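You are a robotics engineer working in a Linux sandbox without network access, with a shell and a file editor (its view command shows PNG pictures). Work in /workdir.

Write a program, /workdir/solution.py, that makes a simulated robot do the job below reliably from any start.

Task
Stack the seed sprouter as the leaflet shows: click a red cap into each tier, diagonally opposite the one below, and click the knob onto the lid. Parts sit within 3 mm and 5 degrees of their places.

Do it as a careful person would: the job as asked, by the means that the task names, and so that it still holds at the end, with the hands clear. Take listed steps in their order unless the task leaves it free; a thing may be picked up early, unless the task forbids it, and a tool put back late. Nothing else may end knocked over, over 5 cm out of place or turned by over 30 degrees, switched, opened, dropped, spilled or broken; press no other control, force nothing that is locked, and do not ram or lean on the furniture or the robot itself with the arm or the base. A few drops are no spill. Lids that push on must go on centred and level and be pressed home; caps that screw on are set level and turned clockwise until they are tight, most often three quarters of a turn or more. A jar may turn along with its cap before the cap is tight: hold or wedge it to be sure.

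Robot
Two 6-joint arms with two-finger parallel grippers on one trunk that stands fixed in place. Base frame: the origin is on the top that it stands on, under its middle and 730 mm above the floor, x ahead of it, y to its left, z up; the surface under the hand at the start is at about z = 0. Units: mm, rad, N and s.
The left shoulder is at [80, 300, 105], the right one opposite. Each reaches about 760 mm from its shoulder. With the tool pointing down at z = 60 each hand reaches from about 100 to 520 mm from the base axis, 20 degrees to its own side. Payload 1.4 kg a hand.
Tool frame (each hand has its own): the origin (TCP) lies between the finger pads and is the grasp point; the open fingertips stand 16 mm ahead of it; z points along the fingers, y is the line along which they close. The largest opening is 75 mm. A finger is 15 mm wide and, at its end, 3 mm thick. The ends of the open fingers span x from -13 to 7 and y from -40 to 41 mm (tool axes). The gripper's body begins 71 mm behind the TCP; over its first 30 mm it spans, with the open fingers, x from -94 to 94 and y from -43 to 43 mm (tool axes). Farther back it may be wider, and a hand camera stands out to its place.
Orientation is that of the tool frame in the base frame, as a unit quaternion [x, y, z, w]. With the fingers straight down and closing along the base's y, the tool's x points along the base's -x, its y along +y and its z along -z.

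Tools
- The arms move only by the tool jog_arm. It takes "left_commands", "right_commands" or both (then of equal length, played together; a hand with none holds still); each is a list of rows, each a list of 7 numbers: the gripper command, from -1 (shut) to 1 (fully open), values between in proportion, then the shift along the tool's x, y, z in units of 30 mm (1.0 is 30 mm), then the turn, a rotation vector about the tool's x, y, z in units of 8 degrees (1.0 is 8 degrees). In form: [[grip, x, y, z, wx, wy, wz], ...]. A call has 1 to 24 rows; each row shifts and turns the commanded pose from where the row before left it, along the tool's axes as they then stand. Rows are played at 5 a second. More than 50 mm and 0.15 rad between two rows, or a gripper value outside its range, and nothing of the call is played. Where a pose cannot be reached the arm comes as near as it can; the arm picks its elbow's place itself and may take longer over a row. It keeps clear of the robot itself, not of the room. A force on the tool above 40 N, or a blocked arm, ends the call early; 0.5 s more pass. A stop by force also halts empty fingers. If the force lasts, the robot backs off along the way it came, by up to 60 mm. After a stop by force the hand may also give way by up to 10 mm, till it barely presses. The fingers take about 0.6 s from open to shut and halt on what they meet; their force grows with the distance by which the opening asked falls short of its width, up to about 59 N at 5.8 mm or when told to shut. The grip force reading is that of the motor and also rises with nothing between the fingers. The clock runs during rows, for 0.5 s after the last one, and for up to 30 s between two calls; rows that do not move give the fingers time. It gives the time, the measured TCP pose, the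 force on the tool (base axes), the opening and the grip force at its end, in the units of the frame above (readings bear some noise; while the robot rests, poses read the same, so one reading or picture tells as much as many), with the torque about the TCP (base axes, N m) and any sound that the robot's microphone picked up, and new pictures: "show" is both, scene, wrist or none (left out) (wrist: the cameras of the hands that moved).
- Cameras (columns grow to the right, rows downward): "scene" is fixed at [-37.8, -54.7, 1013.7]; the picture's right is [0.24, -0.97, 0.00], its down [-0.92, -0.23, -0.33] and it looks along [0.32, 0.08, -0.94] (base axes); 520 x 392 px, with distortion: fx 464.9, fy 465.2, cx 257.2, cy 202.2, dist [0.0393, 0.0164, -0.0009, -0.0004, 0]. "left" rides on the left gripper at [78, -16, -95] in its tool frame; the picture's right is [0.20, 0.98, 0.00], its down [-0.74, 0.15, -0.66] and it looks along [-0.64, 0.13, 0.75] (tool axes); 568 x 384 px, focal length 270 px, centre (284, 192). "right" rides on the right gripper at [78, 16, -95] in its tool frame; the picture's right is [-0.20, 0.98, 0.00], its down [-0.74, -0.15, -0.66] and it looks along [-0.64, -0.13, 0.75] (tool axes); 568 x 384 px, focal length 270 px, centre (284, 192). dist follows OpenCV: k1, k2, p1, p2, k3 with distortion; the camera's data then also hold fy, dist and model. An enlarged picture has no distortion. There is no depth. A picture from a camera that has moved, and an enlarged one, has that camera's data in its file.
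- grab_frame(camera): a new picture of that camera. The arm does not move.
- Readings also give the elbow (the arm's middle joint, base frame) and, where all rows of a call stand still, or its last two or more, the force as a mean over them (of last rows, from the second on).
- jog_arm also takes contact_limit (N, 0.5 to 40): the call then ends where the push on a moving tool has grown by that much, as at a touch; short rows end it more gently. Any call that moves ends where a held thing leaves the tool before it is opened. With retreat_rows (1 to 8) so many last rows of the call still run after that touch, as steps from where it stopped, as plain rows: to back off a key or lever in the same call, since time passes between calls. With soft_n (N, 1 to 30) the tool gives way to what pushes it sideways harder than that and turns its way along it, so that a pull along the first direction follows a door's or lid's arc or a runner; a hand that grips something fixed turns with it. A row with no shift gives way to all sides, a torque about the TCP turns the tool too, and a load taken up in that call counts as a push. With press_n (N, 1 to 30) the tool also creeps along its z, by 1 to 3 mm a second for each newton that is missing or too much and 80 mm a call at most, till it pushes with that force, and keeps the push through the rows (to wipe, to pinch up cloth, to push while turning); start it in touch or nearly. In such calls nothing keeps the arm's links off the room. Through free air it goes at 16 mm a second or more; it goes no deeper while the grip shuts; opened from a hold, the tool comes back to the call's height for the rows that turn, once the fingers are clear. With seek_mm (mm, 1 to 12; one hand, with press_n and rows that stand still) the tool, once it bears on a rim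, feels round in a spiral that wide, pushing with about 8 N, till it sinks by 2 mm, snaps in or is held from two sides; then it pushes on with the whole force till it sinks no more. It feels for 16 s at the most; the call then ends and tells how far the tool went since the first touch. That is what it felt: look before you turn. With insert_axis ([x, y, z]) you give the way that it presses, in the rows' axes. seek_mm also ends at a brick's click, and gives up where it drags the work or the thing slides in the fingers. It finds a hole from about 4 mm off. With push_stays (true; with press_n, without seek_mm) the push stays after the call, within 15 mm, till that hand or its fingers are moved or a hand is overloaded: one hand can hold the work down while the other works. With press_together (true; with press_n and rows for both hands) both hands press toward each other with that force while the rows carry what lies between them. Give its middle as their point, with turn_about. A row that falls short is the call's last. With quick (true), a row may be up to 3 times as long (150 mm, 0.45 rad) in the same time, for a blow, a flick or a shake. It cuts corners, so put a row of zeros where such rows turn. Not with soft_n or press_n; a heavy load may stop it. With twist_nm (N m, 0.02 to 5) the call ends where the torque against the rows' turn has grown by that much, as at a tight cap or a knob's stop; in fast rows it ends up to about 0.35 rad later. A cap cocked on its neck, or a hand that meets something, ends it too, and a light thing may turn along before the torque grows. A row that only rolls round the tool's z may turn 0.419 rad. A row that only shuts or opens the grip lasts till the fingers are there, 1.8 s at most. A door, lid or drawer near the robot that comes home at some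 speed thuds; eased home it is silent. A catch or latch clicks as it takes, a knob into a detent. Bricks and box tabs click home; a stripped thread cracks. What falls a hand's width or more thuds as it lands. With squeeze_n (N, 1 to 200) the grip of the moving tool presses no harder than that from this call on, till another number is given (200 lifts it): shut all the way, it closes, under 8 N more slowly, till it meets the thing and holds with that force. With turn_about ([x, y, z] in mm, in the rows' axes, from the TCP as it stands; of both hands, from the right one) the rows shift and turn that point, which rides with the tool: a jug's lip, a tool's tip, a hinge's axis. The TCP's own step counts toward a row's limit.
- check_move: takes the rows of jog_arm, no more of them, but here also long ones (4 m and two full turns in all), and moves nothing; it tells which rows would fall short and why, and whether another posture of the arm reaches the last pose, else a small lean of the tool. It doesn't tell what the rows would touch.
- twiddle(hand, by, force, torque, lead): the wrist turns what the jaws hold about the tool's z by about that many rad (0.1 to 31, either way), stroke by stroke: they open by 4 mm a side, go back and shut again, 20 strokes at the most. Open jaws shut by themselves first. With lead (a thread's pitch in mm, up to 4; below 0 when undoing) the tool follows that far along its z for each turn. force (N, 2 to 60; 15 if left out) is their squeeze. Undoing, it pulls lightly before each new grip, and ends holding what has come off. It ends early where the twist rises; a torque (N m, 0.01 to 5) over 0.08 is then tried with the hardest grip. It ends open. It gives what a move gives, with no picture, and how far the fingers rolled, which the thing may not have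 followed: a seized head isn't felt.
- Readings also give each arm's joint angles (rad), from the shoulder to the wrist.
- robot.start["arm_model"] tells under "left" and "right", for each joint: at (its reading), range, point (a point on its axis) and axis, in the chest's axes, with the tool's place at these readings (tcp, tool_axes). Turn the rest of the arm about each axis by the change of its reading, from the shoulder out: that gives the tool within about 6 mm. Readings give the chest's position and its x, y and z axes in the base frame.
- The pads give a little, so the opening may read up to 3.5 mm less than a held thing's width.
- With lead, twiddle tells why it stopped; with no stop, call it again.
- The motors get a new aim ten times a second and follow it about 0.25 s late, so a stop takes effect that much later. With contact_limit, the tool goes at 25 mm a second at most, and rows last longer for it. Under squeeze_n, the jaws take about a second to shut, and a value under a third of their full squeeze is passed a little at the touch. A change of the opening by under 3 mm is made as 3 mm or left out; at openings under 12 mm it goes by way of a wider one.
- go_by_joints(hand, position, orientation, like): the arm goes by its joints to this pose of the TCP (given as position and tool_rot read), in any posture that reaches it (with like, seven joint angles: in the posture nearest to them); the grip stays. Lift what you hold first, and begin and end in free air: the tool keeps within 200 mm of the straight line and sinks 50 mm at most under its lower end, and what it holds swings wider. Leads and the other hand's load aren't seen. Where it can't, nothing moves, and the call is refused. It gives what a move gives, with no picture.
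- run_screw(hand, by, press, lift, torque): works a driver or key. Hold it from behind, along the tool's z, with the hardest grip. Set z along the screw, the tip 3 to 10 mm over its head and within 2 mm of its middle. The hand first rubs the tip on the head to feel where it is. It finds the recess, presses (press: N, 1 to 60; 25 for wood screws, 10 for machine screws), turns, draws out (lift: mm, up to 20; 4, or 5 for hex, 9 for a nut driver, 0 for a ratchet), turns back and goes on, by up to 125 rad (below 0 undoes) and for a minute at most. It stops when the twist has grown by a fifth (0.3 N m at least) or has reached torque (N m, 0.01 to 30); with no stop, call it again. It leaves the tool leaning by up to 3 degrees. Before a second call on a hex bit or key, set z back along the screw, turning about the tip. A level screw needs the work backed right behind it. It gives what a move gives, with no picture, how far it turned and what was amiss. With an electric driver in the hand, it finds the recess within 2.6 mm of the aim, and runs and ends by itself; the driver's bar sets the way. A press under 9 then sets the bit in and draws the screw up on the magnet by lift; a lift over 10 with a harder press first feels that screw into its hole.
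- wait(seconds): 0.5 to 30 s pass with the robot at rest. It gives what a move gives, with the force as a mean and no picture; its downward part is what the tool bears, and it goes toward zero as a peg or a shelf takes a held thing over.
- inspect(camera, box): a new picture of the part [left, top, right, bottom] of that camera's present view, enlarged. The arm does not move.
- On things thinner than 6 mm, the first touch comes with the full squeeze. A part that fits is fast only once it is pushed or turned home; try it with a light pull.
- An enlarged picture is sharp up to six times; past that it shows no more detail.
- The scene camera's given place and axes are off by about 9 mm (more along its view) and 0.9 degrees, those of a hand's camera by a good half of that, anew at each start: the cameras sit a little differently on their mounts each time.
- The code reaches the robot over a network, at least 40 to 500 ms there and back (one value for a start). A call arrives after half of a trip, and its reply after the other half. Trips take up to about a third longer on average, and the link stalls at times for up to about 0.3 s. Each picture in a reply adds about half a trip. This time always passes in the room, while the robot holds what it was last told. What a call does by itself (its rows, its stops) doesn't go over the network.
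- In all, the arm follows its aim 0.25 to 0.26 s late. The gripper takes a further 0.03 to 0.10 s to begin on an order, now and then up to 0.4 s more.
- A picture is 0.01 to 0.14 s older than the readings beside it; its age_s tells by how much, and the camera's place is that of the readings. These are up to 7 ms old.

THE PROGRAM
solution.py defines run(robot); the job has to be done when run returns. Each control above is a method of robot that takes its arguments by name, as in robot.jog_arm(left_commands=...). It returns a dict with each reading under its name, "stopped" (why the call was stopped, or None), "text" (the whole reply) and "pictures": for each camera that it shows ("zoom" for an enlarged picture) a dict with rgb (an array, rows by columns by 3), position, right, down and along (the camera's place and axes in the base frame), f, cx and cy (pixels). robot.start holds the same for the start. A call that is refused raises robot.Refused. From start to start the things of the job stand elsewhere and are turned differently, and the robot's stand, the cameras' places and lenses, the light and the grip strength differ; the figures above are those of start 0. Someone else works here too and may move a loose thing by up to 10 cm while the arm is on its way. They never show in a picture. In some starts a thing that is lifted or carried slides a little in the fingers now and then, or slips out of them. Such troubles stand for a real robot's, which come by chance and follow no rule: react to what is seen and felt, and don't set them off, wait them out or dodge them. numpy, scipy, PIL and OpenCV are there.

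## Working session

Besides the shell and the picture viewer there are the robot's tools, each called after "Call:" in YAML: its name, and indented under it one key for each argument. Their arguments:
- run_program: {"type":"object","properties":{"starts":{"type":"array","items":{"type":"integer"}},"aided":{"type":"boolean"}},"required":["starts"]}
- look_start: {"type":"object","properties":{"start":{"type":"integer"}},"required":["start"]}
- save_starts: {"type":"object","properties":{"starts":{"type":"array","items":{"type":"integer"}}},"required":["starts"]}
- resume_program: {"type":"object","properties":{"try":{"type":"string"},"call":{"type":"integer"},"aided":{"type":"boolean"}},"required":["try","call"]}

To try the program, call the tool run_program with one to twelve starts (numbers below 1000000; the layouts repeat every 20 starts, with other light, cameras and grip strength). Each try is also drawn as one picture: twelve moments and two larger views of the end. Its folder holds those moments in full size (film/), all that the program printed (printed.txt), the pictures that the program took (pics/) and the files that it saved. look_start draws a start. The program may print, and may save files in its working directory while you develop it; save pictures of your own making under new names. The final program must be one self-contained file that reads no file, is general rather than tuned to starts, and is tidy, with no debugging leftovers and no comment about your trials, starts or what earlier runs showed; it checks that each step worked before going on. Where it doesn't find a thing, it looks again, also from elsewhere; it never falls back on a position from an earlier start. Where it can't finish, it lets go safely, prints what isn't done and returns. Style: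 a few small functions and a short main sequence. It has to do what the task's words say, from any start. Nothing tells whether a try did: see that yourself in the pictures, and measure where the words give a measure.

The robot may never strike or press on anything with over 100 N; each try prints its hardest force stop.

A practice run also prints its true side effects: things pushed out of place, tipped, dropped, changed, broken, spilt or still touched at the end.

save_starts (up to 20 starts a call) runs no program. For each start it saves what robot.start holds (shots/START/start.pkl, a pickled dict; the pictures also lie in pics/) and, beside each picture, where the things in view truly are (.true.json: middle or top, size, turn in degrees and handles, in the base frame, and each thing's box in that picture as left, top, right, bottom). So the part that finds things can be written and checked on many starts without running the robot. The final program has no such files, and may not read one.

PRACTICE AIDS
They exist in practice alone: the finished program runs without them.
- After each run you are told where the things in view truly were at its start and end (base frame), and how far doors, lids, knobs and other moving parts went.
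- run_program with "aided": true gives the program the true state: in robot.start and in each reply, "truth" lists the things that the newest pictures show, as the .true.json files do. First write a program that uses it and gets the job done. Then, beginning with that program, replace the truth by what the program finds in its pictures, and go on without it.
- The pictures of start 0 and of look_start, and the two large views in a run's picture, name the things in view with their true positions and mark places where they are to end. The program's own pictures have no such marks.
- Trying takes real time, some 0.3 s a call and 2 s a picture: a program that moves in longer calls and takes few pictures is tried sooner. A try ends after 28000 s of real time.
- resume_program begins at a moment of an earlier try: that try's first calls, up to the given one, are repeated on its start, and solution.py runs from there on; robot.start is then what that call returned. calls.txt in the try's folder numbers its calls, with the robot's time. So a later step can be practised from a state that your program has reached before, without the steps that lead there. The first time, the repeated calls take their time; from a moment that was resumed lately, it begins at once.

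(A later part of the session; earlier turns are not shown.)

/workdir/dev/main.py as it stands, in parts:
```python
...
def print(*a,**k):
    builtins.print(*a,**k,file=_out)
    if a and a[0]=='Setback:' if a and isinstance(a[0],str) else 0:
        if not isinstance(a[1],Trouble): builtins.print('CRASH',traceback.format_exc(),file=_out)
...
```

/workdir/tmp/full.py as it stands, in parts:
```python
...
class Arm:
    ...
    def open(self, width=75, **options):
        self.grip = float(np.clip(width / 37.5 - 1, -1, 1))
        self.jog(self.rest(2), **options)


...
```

Call:
run_program:
  starts: [134,135,136,137,138,139,140,141,142,143,144,145]

```text
start 134: the program ran to its end; ended at 1327 s after 803 calls; force stops 0; side effects: none; picture: runs/052_start134/film.png
truly, at the start (base frame, mm): sprouter base middle [243.0, -27.0, 25.0], turned -127.0 degrees; sprouting tier middle [259.0, 226.0, 32.0], turned -117.0 degrees; sprouting tier middle [462.0, 314.0, 32.0], turned 1.0 degrees; sprouting tier middle [268.0, -252.0, 32.0], turned -90.0 degrees; sprouter lid middle [460.0, -339.0, 22.0], turned -165.0 degrees; siphon cap middle [167.0, 365.0, 9.0], turned 108.0 degrees; siphon cap middle [359.0, 403.0, 19.0], turned -120.0 degrees; siphon cap middle [163.0, -373.0, 9.0], turned 22.0 degrees; sprouter knob middle [448.0, -127.0, 14.0], turned 141.0 degrees; sprouter tray board middle [345.0, 300.0, 5.0], turned -90.0 degrees; sprouter lid board middle [345.0, -300.0, 5.0], turned -90.0 degrees; leaflet middle [610.0, 0.0, 133.0], turned -90.0 degrees
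truly, at the end (base frame, mm): sprouter base middle [240.0, -29.0, 25.0], turned -127.0 degrees; sprouting tier middle [239.0, -29.0, 102.0], turned 143.0 degrees; sprouting tier middle [240.0, -29.0, 65.0], turned -37.0 degrees; sprouting tier middle [238.0, -30.0, 139.0], turned -37.0 degrees; sprouter lid middle [238.0, -29.0, 166.0], turned -127.0 degrees; siphon cap middle [279.0, -24.0, 58.0], turned 38.0 degrees; sprouter knob middle [238.0, -29.0, 179.0], turned -35.0 degrees; sprouter lid board middle [345.0, -300.0, 5.0], turned -90.0 degrees; sprouter tray board middle [345.0, 300.0, 5.0], turned -90.0 degrees
The sprouter is stacked.

start 135: the program ran to its end; ended at 1284 s after 784 calls; force stops 0; side effects: none; picture: runs/052_start135/film.png
truly, at the start (base frame, mm): sprouter base middle [341.0, -43.0, 25.0], turned 134.0 degrees; sprouting tier middle [251.0, 228.0, 32.0], turned 11.0 degrees; sprouting tier middle [494.0, 304.0, 31.0], turned -12.0 degrees; sprouting tier middle [272.0, -257.0, 32.0], turned -90.0 degrees; sprouter lid middle [518.0, -305.0, 19.0], turned -14.0 degrees; siphon cap middle [204.0, 332.0, 19.0], turned -23.0 degrees; siphon cap middle [365.0, 418.0, 9.0], turned -32.0 degrees; sprouter knob middle [320.0, -418.0, 24.0], turned -86.0 degrees; sprouter tray board middle [339.0, 283.0, 5.0], turned -88.0 degrees; sprouter lid board middle [348.0, -306.0, 5.0], turned -90.0 degrees; leaflet middle [610.0, 0.0, 133.0], turned -90.0 degrees
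truly, at the end (base frame, mm): sprouter base middle [335.0, -45.0, 25.0], turned 134.0 degrees; sprouting tier middle [335.0, -45.0, 65.0], turned 44.0 degrees; sprouting tier middle [335.0, -44.0, 139.0], turned 44.0 degrees; sprouting tier middle [334.0, -44.0, 102.0], turned -136.0 degrees; sprouter lid middle [335.0, -45.0, 166.0], turned 44.0 degrees; siphon cap middle [335.0, -5.0, 132.0], turned 88.0 degrees; siphon cap middle [336.0, -5.0, 58.0], turned 116.0 degrees; sprouter knob middle [335.0, -45.0, 179.0], turned -56.0 degrees; sprouter tray board middle [339.0, 283.0, 5.0], turned -88.0 degrees; sprouter lid board middle [349.0, -303.0, 5.0], turned -91.0 degrees
Setback: the tier has moved
Setback: the tier is not where it was
The sprouter is stacked.

start 136: the program ran to its end; ended at 1239 s after 760 calls; force stops 0; side effects: none; picture: runs/052_start136/film.png
truly, at the start (base frame, mm): sprouter base middle [255.0, 2.0, 25.0], turned 178.0 degrees; sprouting tier middle [238.0, 311.0, 32.0], turned 79.0 degrees; sprouting tier middle [459.0, 347.0, 32.0], turned 115.0 degrees; sprouting tier middle [263.0, -255.0, 32.0], turned -87.0 degrees; sprouter lid middle [457.0, -343.0, 22.0], turned -47.0 degrees; siphon cap middle [245.0, 441.0, 9.0], turned 106.0 degrees; siphon cap middle [351.0, 433.0, 9.0], turned -2.0 degrees; siphon cap middle [186.0, -406.0, 13.0], turned -176.0 degrees; sprouter knob middle [282.0, -516.0, 14.0], turned 166.0 degrees; sprouter tray board middle [339.0, 301.0, 5.0], turned -89.0 degrees; sprouter lid board middle [342.0, -299.0, 5.0], turned -87.0 degrees; leaflet middle [610.0, 0.0, 133.0], turned -90.0 degrees
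truly, at the end (base frame, mm): sprouter base middle [250.0, 1.0, 25.0], turned 178.0 degrees; sprouting tier middle [249.0, 0.0, 102.0], turned -92.0 degrees; sprouting tier middle [250.0, 1.0, 65.0], turned 88.0 degrees; sprouting tier middle [249.0, 0.0, 139.0], turned 88.0 degrees; sprouter lid middle [249.0, 1.0, 166.0], turned -2.0 degrees; siphon cap middle [276.0, -29.0, 95.0], turned 148.0 degrees; sprouter knob middle [249.0, 1.0, 179.0], turned -24.0 degrees; sprouter tray board middle [339.0, 301.0, 5.0], turned -89.0 degrees; sprouter lid board middle [342.0, -299.0, 5.0], turned -87.0 degrees
Setback: the right arm stopped on its way: stopped in row 17 (right hand): the held thing left the tool; the commanded pose is now the measured one
The sprouter is stacked.

start 137: the program ran to its end; ended at 1249 s after 812 calls; force stops 0; side effects: none; picture: runs/052_start137/film.png
truly, at the start (base frame, mm): sprouter base middle [304.0, -180.0, 25.0], turned -67.0 degrees; sprouting tier middle [248.0, 87.0, 32.0], turned -90.0 degrees; sprouting tier middle [402.0, 88.0, 32.0], turned -90.0 degrees; sprouting tier middle [254.0, -407.0, 32.0], turned -88.0 degrees; sprouter lid middle [457.0, -461.0, 22.0], turned 22.0 degrees; siphon cap middle [184.0, 198.0, 19.0], turned -1.0 degrees; siphon cap middle [389.0, 251.0, 19.0], turned 59.0 degrees; siphon cap middle [249.0, -504.0, 19.0], turned 90.0 degrees; sprouter knob middle [387.0, -587.0, 14.0], turned -177.0 degrees; sprouter tray board middle [324.0, 135.0, 5.0], turned -90.0 degrees; sprouter lid board middle [332.0, -452.0, 5.0], turned -88.0 degrees
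truly, at the end (base frame, mm): sprouter base middle [301.0, -180.0, 25.0], turned -67.0 degrees; sprouting tier middle [301.0, -180.0, 102.0], turned -157.0 degrees; sprouting tier middle [301.0, -181.0, 139.0], turned 23.0 degrees; sprouting tier middle [301.0, -181.0, 65.0], turned 23.0 degrees; sprouter lid middle [301.0, -180.0, 166.0], turned 24.0 degrees; siphon cap middle [286.0, -217.0, 95.0], turned -146.0 degrees; sprouter knob middle [301.0, -180.0, 179.0], turned 101.0 degrees; sprouter lid board middle [332.0, -452.0, 5.0], turned -88.0 degrees
The sprouter is stacked.

start 138: the program ran to its end; ended at 1126 s after 701 calls; force stops 0; side effects: none; picture: runs/052_start138/film.png
truly, at the start (base frame, mm): sprouter base middle [298.0, -275.0, 25.0], turned -36.0 degrees; sprouting tier middle [208.0, 81.0, 32.0], turned -94.0 degrees; sprouting tier middle [354.0, 13.0, 32.0], turned 165.0 degrees; sprouting tier middle [221.0, -525.0, 32.0], turned -86.0 degrees; sprouter lid middle [380.0, -621.0, 22.0], turned 83.0 degrees; siphon cap middle [159.0, 234.0, 19.0], turned 82.0 degrees; siphon cap middle [410.0, 112.0, 19.0], turned 99.0 degrees; siphon cap middle [109.0, -528.0, 9.0], turned -30.0 degrees; sprouter knob middle [354.0, -508.0, 24.0], turned 6.0 degrees; leaflet middle [560.0, -200.0, 133.0], turned -90.0 degrees; sprouter tray board middle [288.0, 123.0, 5.0], turned -94.0 degrees; sprouter lid board middle [301.0, -568.0, 5.0], turned -86.0 degrees
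truly, at the end (base frame, mm): sprouter base middle [293.0, -274.0, 25.0], turned -34.0 degrees; sprouting tier middle [292.0, -274.0, 139.0], turned 56.0 degrees; sprouting tier middle [292.0, -274.0, 65.0], turned 56.0 degrees; sprouting tier middle [292.0, -274.0, 102.0], turned -124.0 degrees; sprouter lid middle [291.0, -274.0, 166.0], turned 56.0 degrees; siphon cap middle [285.0, -235.0, 58.0], turned 89.0 degrees; sprouter knob middle [291.0, -274.0, 179.0], turned -25.0 degrees; sprouter lid board middle [301.0, -568.0, 5.0], turned -86.0 degrees
The sprouter is stacked.

start 139: the program ran to its end; ended at 1299 s after 730 calls; force stops 0; side effects: none; picture: runs/052_start139/film.png
truly, at the start (base frame, mm): sprouter base middle [236.0, -147.0, 25.0], turned -113.0 degrees; sprouting tier middle [215.0, 205.0, 32.0], turned -88.0 degrees; sprouting tier middle [369.0, 212.0, 32.0], turned -88.0 degrees; sprouting tier middle [238.0, -350.0, 32.0], turned -90.0 degrees; sprouter lid middle [392.0, -351.0, 22.0], turned -90.0 degrees; siphon cap middle [347.0, 338.0, 19.0], turned -15.0 degrees; siphon cap middle [113.0, -441.0, 9.0], turned -84.0 degrees; sprouter knob middle [361.0, -456.0, 24.0], turned 32.0 degrees; sprouter tray board middle [290.0, 257.0, 5.0], turned -88.0 degrees; sprouter lid board middle [315.0, -399.0, 5.0], turned -90.0 degrees; leaflet middle [560.0, -50.0, 133.0], turned -90.0 degrees
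truly, at the end (base frame, mm): sprouter base middle [231.0, -147.0, 25.0], turned -113.0 degrees; sprouting tier middle [230.0, -148.0, 139.0], turned 68.0 degrees; sprouting tier middle [230.0, -148.0, 102.0], turned -112.0 degrees; sprouting tier middle [230.0, -147.0, 65.0], turned 68.0 degrees; sprouter lid middle [229.0, -148.0, 166.0], turned -112.0 degrees; siphon cap middle [215.0, -111.0, 58.0], turned 12.0 degrees; sprouter knob middle [229.0, -148.0, 179.0], turned 47.0 degrees; sprouter lid board middle [315.0, -399.0, 5.0], turned -90.0 degrees; sprouter tray board middle [290.0, 257.0, 5.0], turned -88.0 degrees
The sprouter is stacked.

start 140: the program ran to its end; ended at 1442 s after 788 calls; force stops 0; side effects: none; picture: runs/052_start140/film.png
truly, at the start (base frame, mm): sprouter base middle [265.0, -140.0, 25.0], turned 95.0 degrees; sprouting tier middle [252.0, 168.0, 32.0], turned -93.0 degrees; sprouting tier middle [419.0, 230.0, 32.0], turned -108.0 degrees; sprouting tier middle [269.0, -365.0, 32.0], turned -89.0 degrees; sprouter lid middle [417.0, -275.0, 19.0], turned 93.0 degrees; siphon cap middle [193.0, 283.0, 19.0], turned -31.0 degrees; siphon cap middle [308.0, 329.0, 19.0], turned 138.0 degrees; sprouter knob middle [437.0, -391.0, 24.0], turned -68.0 degrees; sprouter tray board middle [331.0, 212.0, 5.0], turned -93.0 degrees; sprouter lid board middle [347.0, -412.0, 5.0], turned -89.0 degrees; leaflet middle [610.0, -100.0, 133.0], turned -90.0 degrees
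truly, at the end (base frame, mm): sprouter base middle [262.0, -138.0, 25.0], turned 95.0 degrees; sprouting tier middle [262.0, -139.0, 102.0], turned -175.0 degrees; sprouting tier middle [262.0, -139.0, 139.0], turned 5.0 degrees; sprouting tier middle [262.0, -138.0, 65.0], turned 5.0 degrees; sprouter lid middle [261.0, -139.0, 166.0], turned 95.0 degrees; siphon cap middle [287.0, -108.0, 58.0], turned 151.0 degrees; sprouter knob middle [261.0, -139.0, 179.0], turned -49.0 degrees; sprouter lid board middle [347.0, -412.0, 5.0], turned -89.0 degrees; sprouter tray board middle [331.0, 212.0, 5.0], turned -93.0 degrees
The sprouter is stacked.

start 141: the program ran to its end; ended at 1187 s after 698 calls; force stops 0; side effects: none; picture: runs/052_start141/film.png
truly, at the start (base frame, mm): sprouter base middle [304.0, -58.0, 25.0], turned 171.0 degrees; sprouting tier middle [246.0, 120.0, 32.0], turned 144.0 degrees; sprouting tier middle [493.0, 212.0, 32.0], turned -57.0 degrees; sprouting tier middle [267.0, -352.0, 32.0], turned -94.0 degrees; sprouter lid middle [421.0, -362.0, 22.0], turned -94.0 degrees; siphon cap middle [218.0, 313.0, 19.0], turned -12.0 degrees; siphon cap middle [418.0, 351.0, 9.0], turned 141.0 degrees; siphon cap middle [254.0, -515.0, 19.0], turned 121.0 degrees; sprouter knob middle [438.0, -469.0, 24.0], turned 128.0 degrees; sprouter tray board middle [345.0, 200.0, 5.0], turned -90.0 degrees; sprouter lid board middle [341.0, -405.0, 5.0], turned -94.0 degrees; leaflet middle [610.0, -100.0, 133.0], turned -90.0 degrees
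truly, at the end (base frame, mm): sprouter base middle [302.0, -59.0, 25.0], turned 171.0 degrees; sprouting tier middle [301.0, -59.0, 102.0], turned -9.0 degrees; sprouting tier middle [300.0, -59.0, 139.0], turned 171.0 degrees; sprouting tier middle [301.0, -59.0, 65.0], turned 171.0 degrees; sprouter lid middle [301.0, -59.0, 166.0], turned -99.0 degrees; siphon cap middle [268.0, -83.0, 132.0], turned 19.0 degrees; sprouter knob middle [301.0, -59.0, 179.0], turned -116.0 degrees; sprouter lid board middle [341.0, -405.0, 5.0], turned -94.0 degrees; sprouter tray board middle [345.0, 200.0, 5.0], turned -90.0 degrees
The sprouter is stacked.

start 142: the program ran to its end; ended at 1178 s after 746 calls; force stops 0; side effects: none; picture: runs/052_start142/film.png
truly, at the start (base frame, mm): sprouter base middle [245.0, -25.0, 25.0], turned 151.0 degrees; sprouting tier middle [268.0, 252.0, 32.0], turned -90.0 degrees; sprouting tier middle [422.0, 252.0, 32.0], turned -90.0 degrees; sprouting tier middle [270.0, -266.0, 32.0], turned -90.0 degrees; sprouter lid middle [485.0, -312.0, 22.0], turned -103.0 degrees; siphon cap middle [172.0, 329.0, 9.0], turned 55.0 degrees; siphon cap middle [428.0, 379.0, 19.0], turned -54.0 degrees; siphon cap middle [179.0, -381.0, 9.0], turned 111.0 degrees; sprouter knob middle [327.0, -433.0, 24.0], turned 63.0 degrees; sprouter tray board middle [345.0, 300.0, 5.0], turned -90.0 degrees; sprouter lid board middle [347.0, -314.0, 5.0], turned -90.0 degrees; leaflet middle [610.0, 0.0, 133.0], turned -90.0 degrees
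truly, at the end (base frame, mm): sprouter base middle [242.0, -28.0, 25.0], turned 151.0 degrees; sprouting tier middle [241.0, -29.0, 139.0], turned -119.0 degrees; sprouting tier middle [241.0, -28.0, 65.0], turned -120.0 degrees; sprouting tier middle [241.0, -29.0, 102.0], turned 60.0 degrees; sprouter lid middle [240.0, -28.0, 166.0], turned -119.0 degrees; siphon cap middle [252.0, -66.0, 58.0], turned 118.0 degrees; sprouter knob middle [240.0, -28.0, 179.0], turned -133.0 degrees; sprouter lid board middle [347.0, -314.0, 5.0], turned -90.0 degrees; sprouter tray board middle [345.0, 300.0, 5.0], turned -90.0 degrees
The sprouter is stacked.

start 143: the program ran to its end; ended at 1287 s after 724 calls; force stops 0; side effects: none; picture: runs/052_start143/film.png
truly, at the start (base frame, mm): sprouter base middle [324.0, -239.0, 25.0], turned -55.0 degrees; sprouting tier middle [259.0, 36.0, 32.0], turned -80.0 degrees; sprouting tier middle [467.0, 149.0, 32.0], turned -12.0 degrees; sprouting tier middle [256.0, -460.0, 32.0], turned 74.0 degrees; sprouter lid middle [442.0, -550.0, 22.0], turned 19.0 degrees; siphon cap middle [160.0, 196.0, 9.0], turned 30.0 degrees; siphon cap middle [362.0, -34.0, 9.0], turned 178.0 degrees; siphon cap middle [178.0, -562.0, 9.0], turned -32.0 degrees; sprouter knob middle [320.0, -570.0, 24.0], turned -90.0 degrees; sprouter tray board middle [345.0, 100.0, 5.0], turned -90.0 degrees; sprouter lid board middle [345.0, -500.0, 5.0], turned -90.0 degrees
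truly, at the end (base frame, mm): sprouter base middle [320.0, -240.0, 25.0], turned -55.0 degrees; sprouting tier middle [320.0, -240.0, 65.0], turned 35.0 degrees; sprouting tier middle [319.0, -240.0, 139.0], turned 35.0 degrees; sprouting tier middle [319.0, -240.0, 102.0], turned -145.0 degrees; sprouter lid middle [319.0, -239.0, 166.0], turned 35.0 degrees; sprouter knob middle [319.0, -239.0, 179.0], turned -116.0 degrees; sprouter lid board middle [345.0, -500.0, 5.0], turned -90.0 degrees
The sprouter is stacked.

start 144: the program ran to its end; ended at 1439 s after 765 calls; force stops 0; side effects: none; picture: runs/052_start144/film.png
truly, at the start (base frame, mm): sprouter base middle [281.0, -151.0, 25.0], turned -52.0 degrees; sprouting tier middle [215.0, 96.0, 32.0], turned -90.0 degrees; sprouting tier middle [397.0, 181.0, 32.0], turned -22.0 degrees; sprouting tier middle [101.0, -539.0, 28.0], turned 95.0 degrees; sprouter lid middle [303.0, -456.0, 22.0], turned 96.0 degrees; siphon cap middle [144.0, 200.0, 19.0], turned -136.0 degrees; siphon cap middle [281.0, 184.0, 19.0], turned -70.0 degrees; siphon cap middle [214.0, -531.0, 19.0], turned 158.0 degrees; sprouter knob middle [258.0, -570.0, 14.0], turned -167.0 degrees; leaflet middle [560.0, -150.0, 133.0], turned -90.0 degrees; sprouter tray board middle [292.0, 145.0, 5.0], turned -90.0 degrees; sprouter lid board middle [283.0, -432.0, 5.0], turned -82.0 degrees
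truly, at the end (base frame, mm): sprouter base middle [278.0, -150.0, 25.0], turned -52.0 degrees; sprouting tier middle [278.0, -151.0, 65.0], turned 38.0 degrees; sprouting tier middle [276.0, -151.0, 139.0], turned 38.0 degrees; sprouting tier middle [277.0, -151.0, 102.0], turned -142.0 degrees; sprouter lid middle [277.0, -150.0, 166.0], turned 128.0 degrees; sprouter knob middle [277.0, -150.0, 179.0], turned 21.0 degrees; sprouter lid board middle [283.0, -432.0, 5.0], turned -82.0 degrees
The sprouter is stacked.

start 145: the program ran to its end; ended at 1464 s after 749 calls; force stops 0; side effects: none; picture: runs/052_start145/film.png
truly, at the start (base frame, mm): sprouter base middle [276.0, -36.0, 25.0], turned 15.0 degrees; sprouting tier middle [268.0, 252.0, 32.0], turned -90.0 degrees; sprouting tier middle [446.0, 291.0, 32.0], turned 176.0 degrees; sprouting tier middle [268.0, -252.0, 32.0], turned -90.0 degrees; sprouter lid middle [472.0, -330.0, 22.0], turned 32.0 degrees; siphon cap middle [379.0, 402.0, 19.0], turned -71.0 degrees; siphon cap middle [155.0, -349.0, 9.0], turned 78.0 degrees; sprouter knob middle [341.0, -392.0, 24.0], turned -124.0 degrees; sprouter tray board middle [345.0, 300.0, 5.0], turned -90.0 degrees; sprouter lid board middle [345.0, -300.0, 5.0], turned -90.0 degrees; leaflet middle [612.0, -14.0, 133.0], turned -90.0 degrees
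truly, at the end (base frame, mm): sprouter base middle [271.0, -40.0, 25.0], turned 14.0 degrees; sprouting tier middle [270.0, -41.0, 139.0], turned 104.0 degrees; sprouting tier middle [271.0, -41.0, 65.0], turned 104.0 degrees; sprouting tier middle [271.0, -41.0, 102.0], turned -76.0 degrees; sprouter lid middle [271.0, -41.0, 166.0], turned 14.0 degrees; siphon cap middle [237.0, -20.0, 58.0], turned -171.0 degrees; sprouter knob middle [271.0, -41.0, 179.0], turned -42.0 degrees; sprouter lid board middle [345.0, -300.0, 5.0], turned -90.0 degrees; sprouter tray board middle [345.0, 300.0, 5.0], turned -90.0 degrees
The sprouter is stacked.
```

```bash
cd /workdir && cmp solution.py tmp/final_052.py && echo "same as tested build" && wc -l solution.py && ls runs | tail -14 && ls runs/052_start136 && echo ---- && cat runs/052_start136/printed.txt && echo ---- && cat runs/052_start135/printed.txt && echo ---- && for d in runs/052_start*; do echo "== $d"; cat $d/printed.txt | tail -8; done
```

```text
same as tested build
1727 solution.py
050_start129
051_start131
052_start134
052_start135
052_start136
052_start137
052_start138
052_start139
052_start140
052_start141
052_start142
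052_start143
052_start144
052_start145
calls.txt
film
film.png
pics
printed.txt
solution.py
----
Setback: the right arm stopped on its way: stopped in row 17 (right hand): the held thing left the tool; the commanded pose is now the measured one
The sprouter is stacked.
----
Setback: the tier has moved
Setback: the tier is not where it was
The sprouter is stacked.
----
== runs/052_start134
The sprouter is stacked.
== runs/052_start135
Setback: the tier has moved
Setback: the tier is not where it was
The sprouter is stacked.
== runs/052_start136
Setback: the right arm stopped on its way: stopped in row 17 (right hand): the held thing left the tool; the commanded pose is now the measured one
The sprouter is stacked.
== runs/052_start137
The sprouter is stacked.
== runs/052_start138
The sprouter is stacked.
== runs/052_start139
The sprouter is stacked.
== runs/052_start140
The sprouter is stacked.
== runs/052_start141
The sprouter is stacked.
== runs/052_start142
The sprouter is stacked.
== runs/052_start143
The sprouter is stacked.
== runs/052_start144
The sprouter is stacked.
== runs/052_start145
The sprouter is stacked.
```

```bash
cd /workdir && grep -nE "open\(|pickle|np\.load|imread|imwrite|truth|savez|\.save\(" solution.py; echo "--- file access check done"; grep -n "print(" solution.py; echo ---; sed -n '/^def run/,$p' solution.py
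```

```text
452:    def open(self, width=75, **options):
1099:    arm.open(TIP_WIDTH)
1458:    arm.open(how.width)
1469:    arm.open(0, squeeze_n=SQUEEZE[part.kind])
1493:    arm.open(arm.width + NARROW + 2)
1603:        arm.open(how.width)
--- file access check done
1670:            print('Setback:', trouble)
1727:    print('Not done, still to be stacked: ' + ', '.join(missing) if missing else 'The sprouter is stacked.')
---
def run(robot):
    world = World()
    world.arms = [Arm(robot, name, world) for name in SIDES]
    if persist(world, survey, tries=3) and persist(world, take_stock, tries=4):
        for number in range(1, len(ORDER)):
            if not persist(world, add, number):
                break
    persist(world, withdraw, tries=5)
    missing = ORDER[len(world.stack):]
    print('Not done, still to be stacked: ' + ', '.join(missing) if missing else 'The sprouter is stacked.')
```

View /workdir/runs/052_start136/film.png

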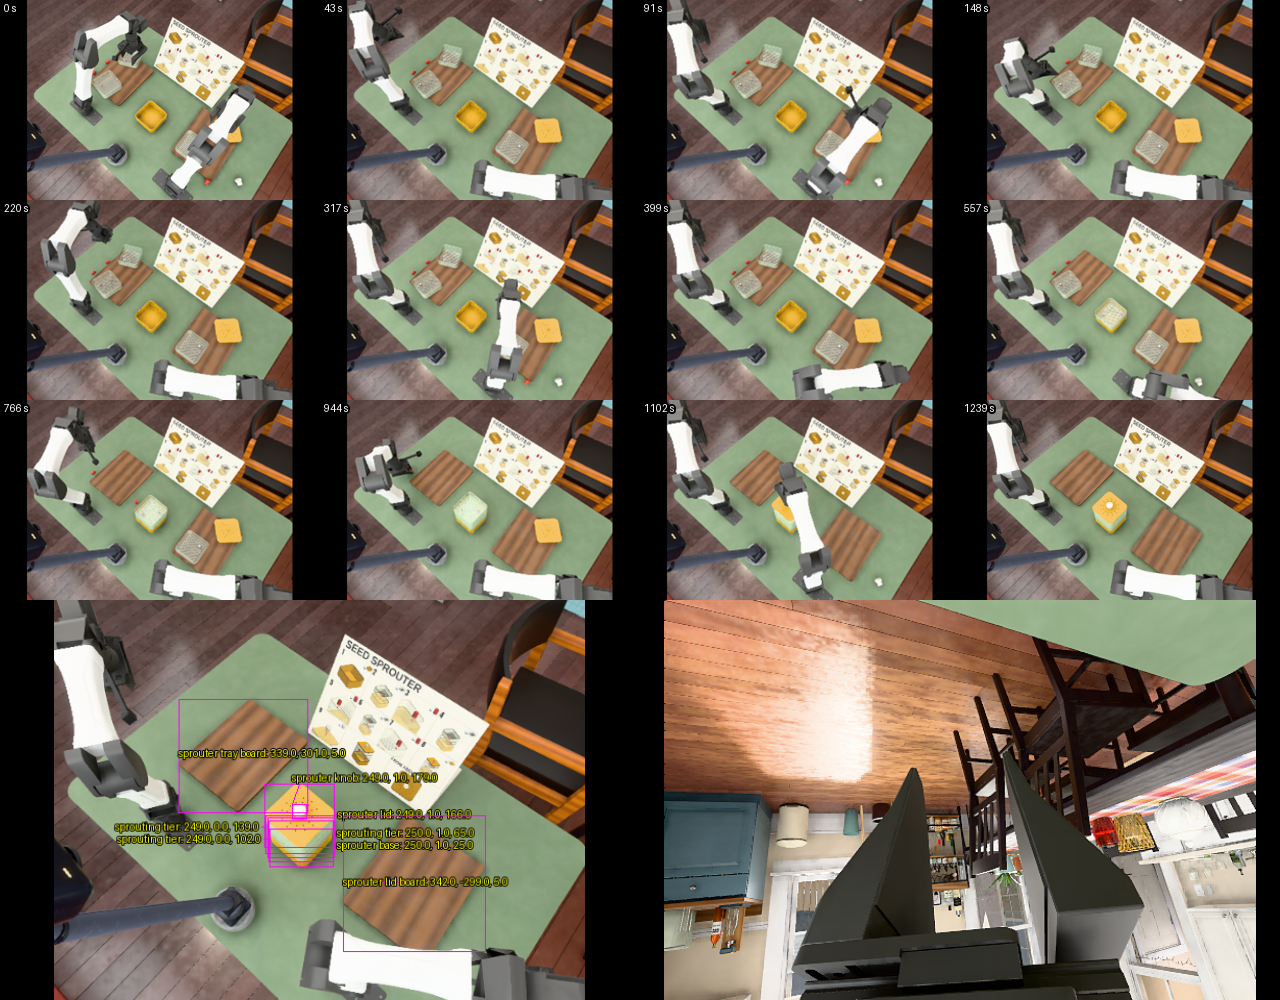

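View /workdir/runs/052_start135/film.png

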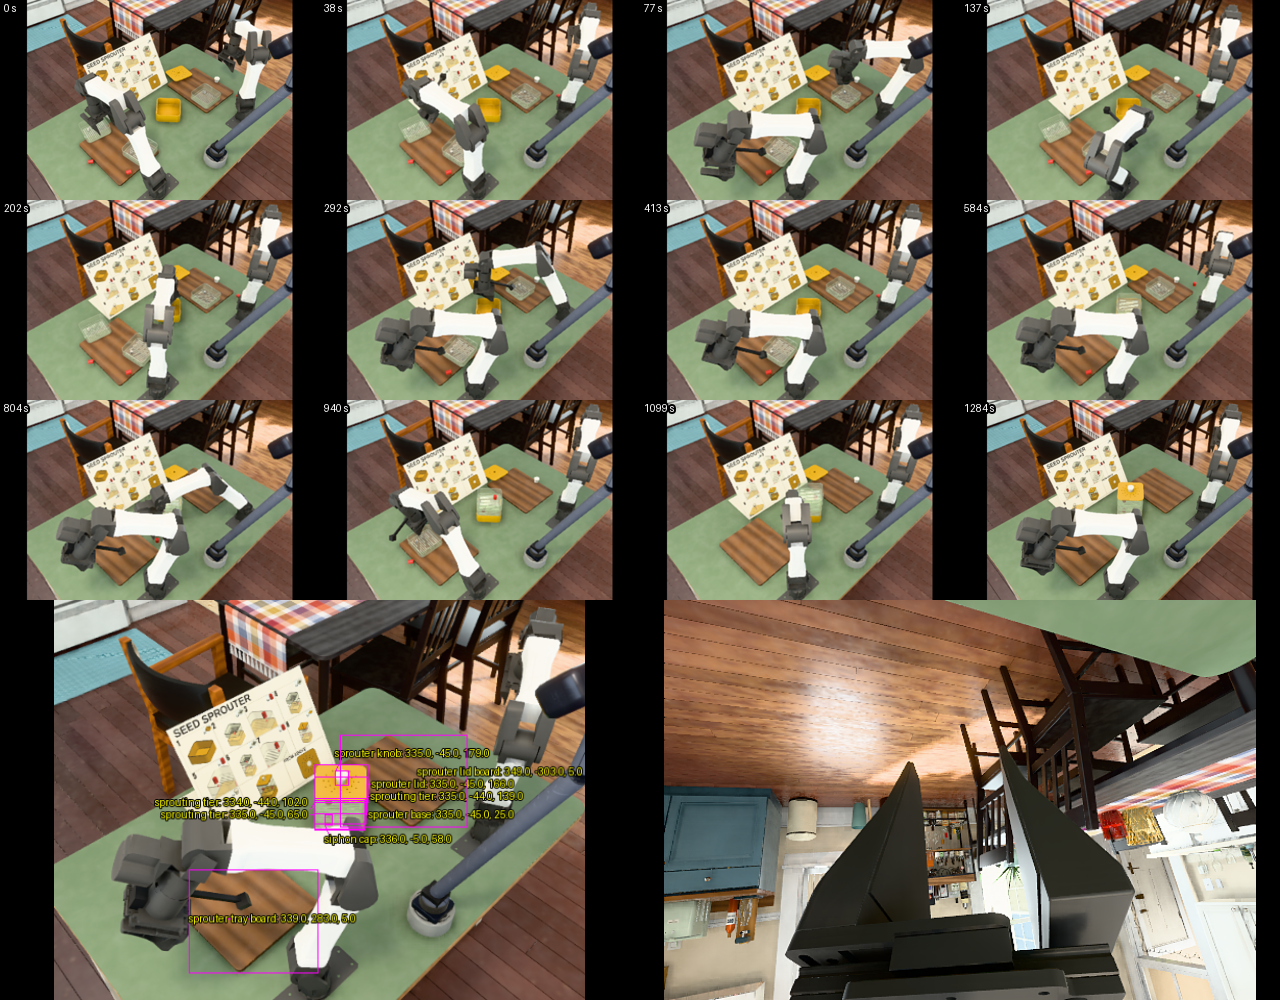

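```bash
cd /workdir && wc -l runs/052_start136/calls.txt && grep -n -i "left the tool\|thud" runs/052_start136/calls.txt | cut -c1-300; head -5 runs/052_start136/calls.txt | cut -c1-300; cat dev/pics.py | head -40
```

```text
760 runs/052_start136/calls.txt
1 4.4 s jog_arm
2 9.8 s jog_arm
3 12.5 s jog_arm
4 12.6 s inspect
5 14.9 s jog_arm
import cv2,numpy as np,os,sys,glob
d='runs/'+sys.argv[1];lo,hi=map(int,sys.argv[2:4]);cols=int(sys.argv[4]) if len(sys.argv)>4 else 3
calls=[int(l.split()[0]) for l in open(d+'/calls.txt') if 'inspect' in l]
files=sorted(glob.glob(d+'/pics/*_zoom.png'),key=lambda f:int(os.path.basename(f).split('_')[0]))
print(len(calls),len(files));ims=[]
for c,f in zip(calls,files):
    if lo<=c<=hi:
        print(c,os.path.basename(f),end='; ')
        im=cv2.resize(cv2.imread(f),(1500//cols,1014//cols));cv2.putText(im,str(c),(5,25),0,.9,(0,255,255),2);ims.append(im)
while len(ims)%cols: ims.append(np.zeros_like(ims[0]))
cv2.imwrite('tmp/a.png',np.vstack([np.hstack(ims[i:i+cols]) for i in range(0,len(ims),cols)]))
```

```bash
cd /workdir && python - <<'E'
import cv2,numpy as np,os,glob
d='runs/052_start136'
rows=[l.split() for l in open(d+'/calls.txt')]
calls=[(int(r[0]),float(r[1])) for r in rows if 'inspect' in r]
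files=sorted(glob.glob(d+'/pics/*_zoom.png'),key=lambda f:int(os.path.basename(f).split('_')[0]))
print(len(calls),len(files))
sel=[(c,t,f) for (c,t),f in zip(calls,files) if t>330]
print(len(sel))
cols=9
for k in range(0,len(sel),72):
    ims=[]
    for c,t,f in sel[k:k+72]:
        im=cv2.resize(cv2.imread(f),(200,135),interpolation=cv2.INTER_AREA);cv2.putText(im,f'{c} {t:.0f}s',(3,14),0,.5,(0,255,255),1);ims.append(im)
    while len(ims)%cols: ims.append(np.zeros_like(ims[0]))
    cv2.imwrite(f'tmp/s136_{k//72}.png',np.vstack([np.hstack(ims[i:i+cols]) for i in range(0,len(ims),cols)]))
    print('wrote',k//72)
E
```

```text
118 118
71
wrote 0
```

View /workdir/tmp/s136_0.png

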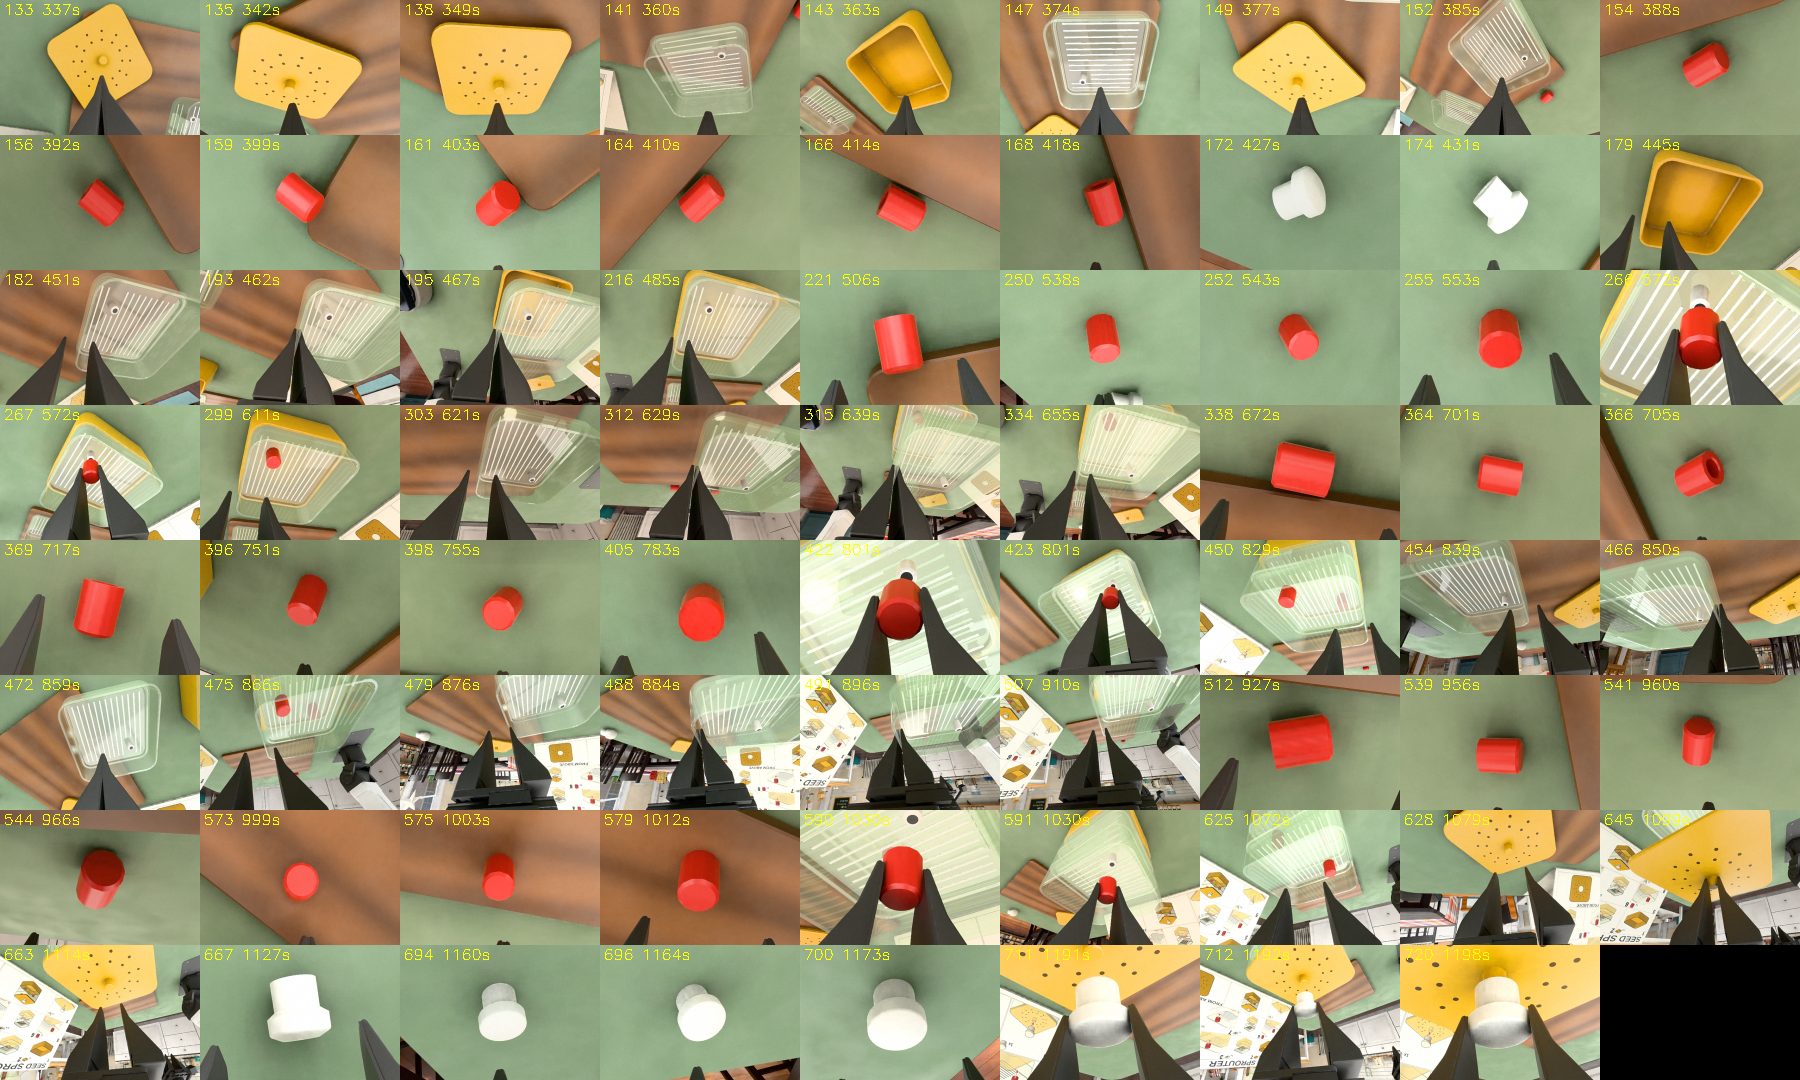

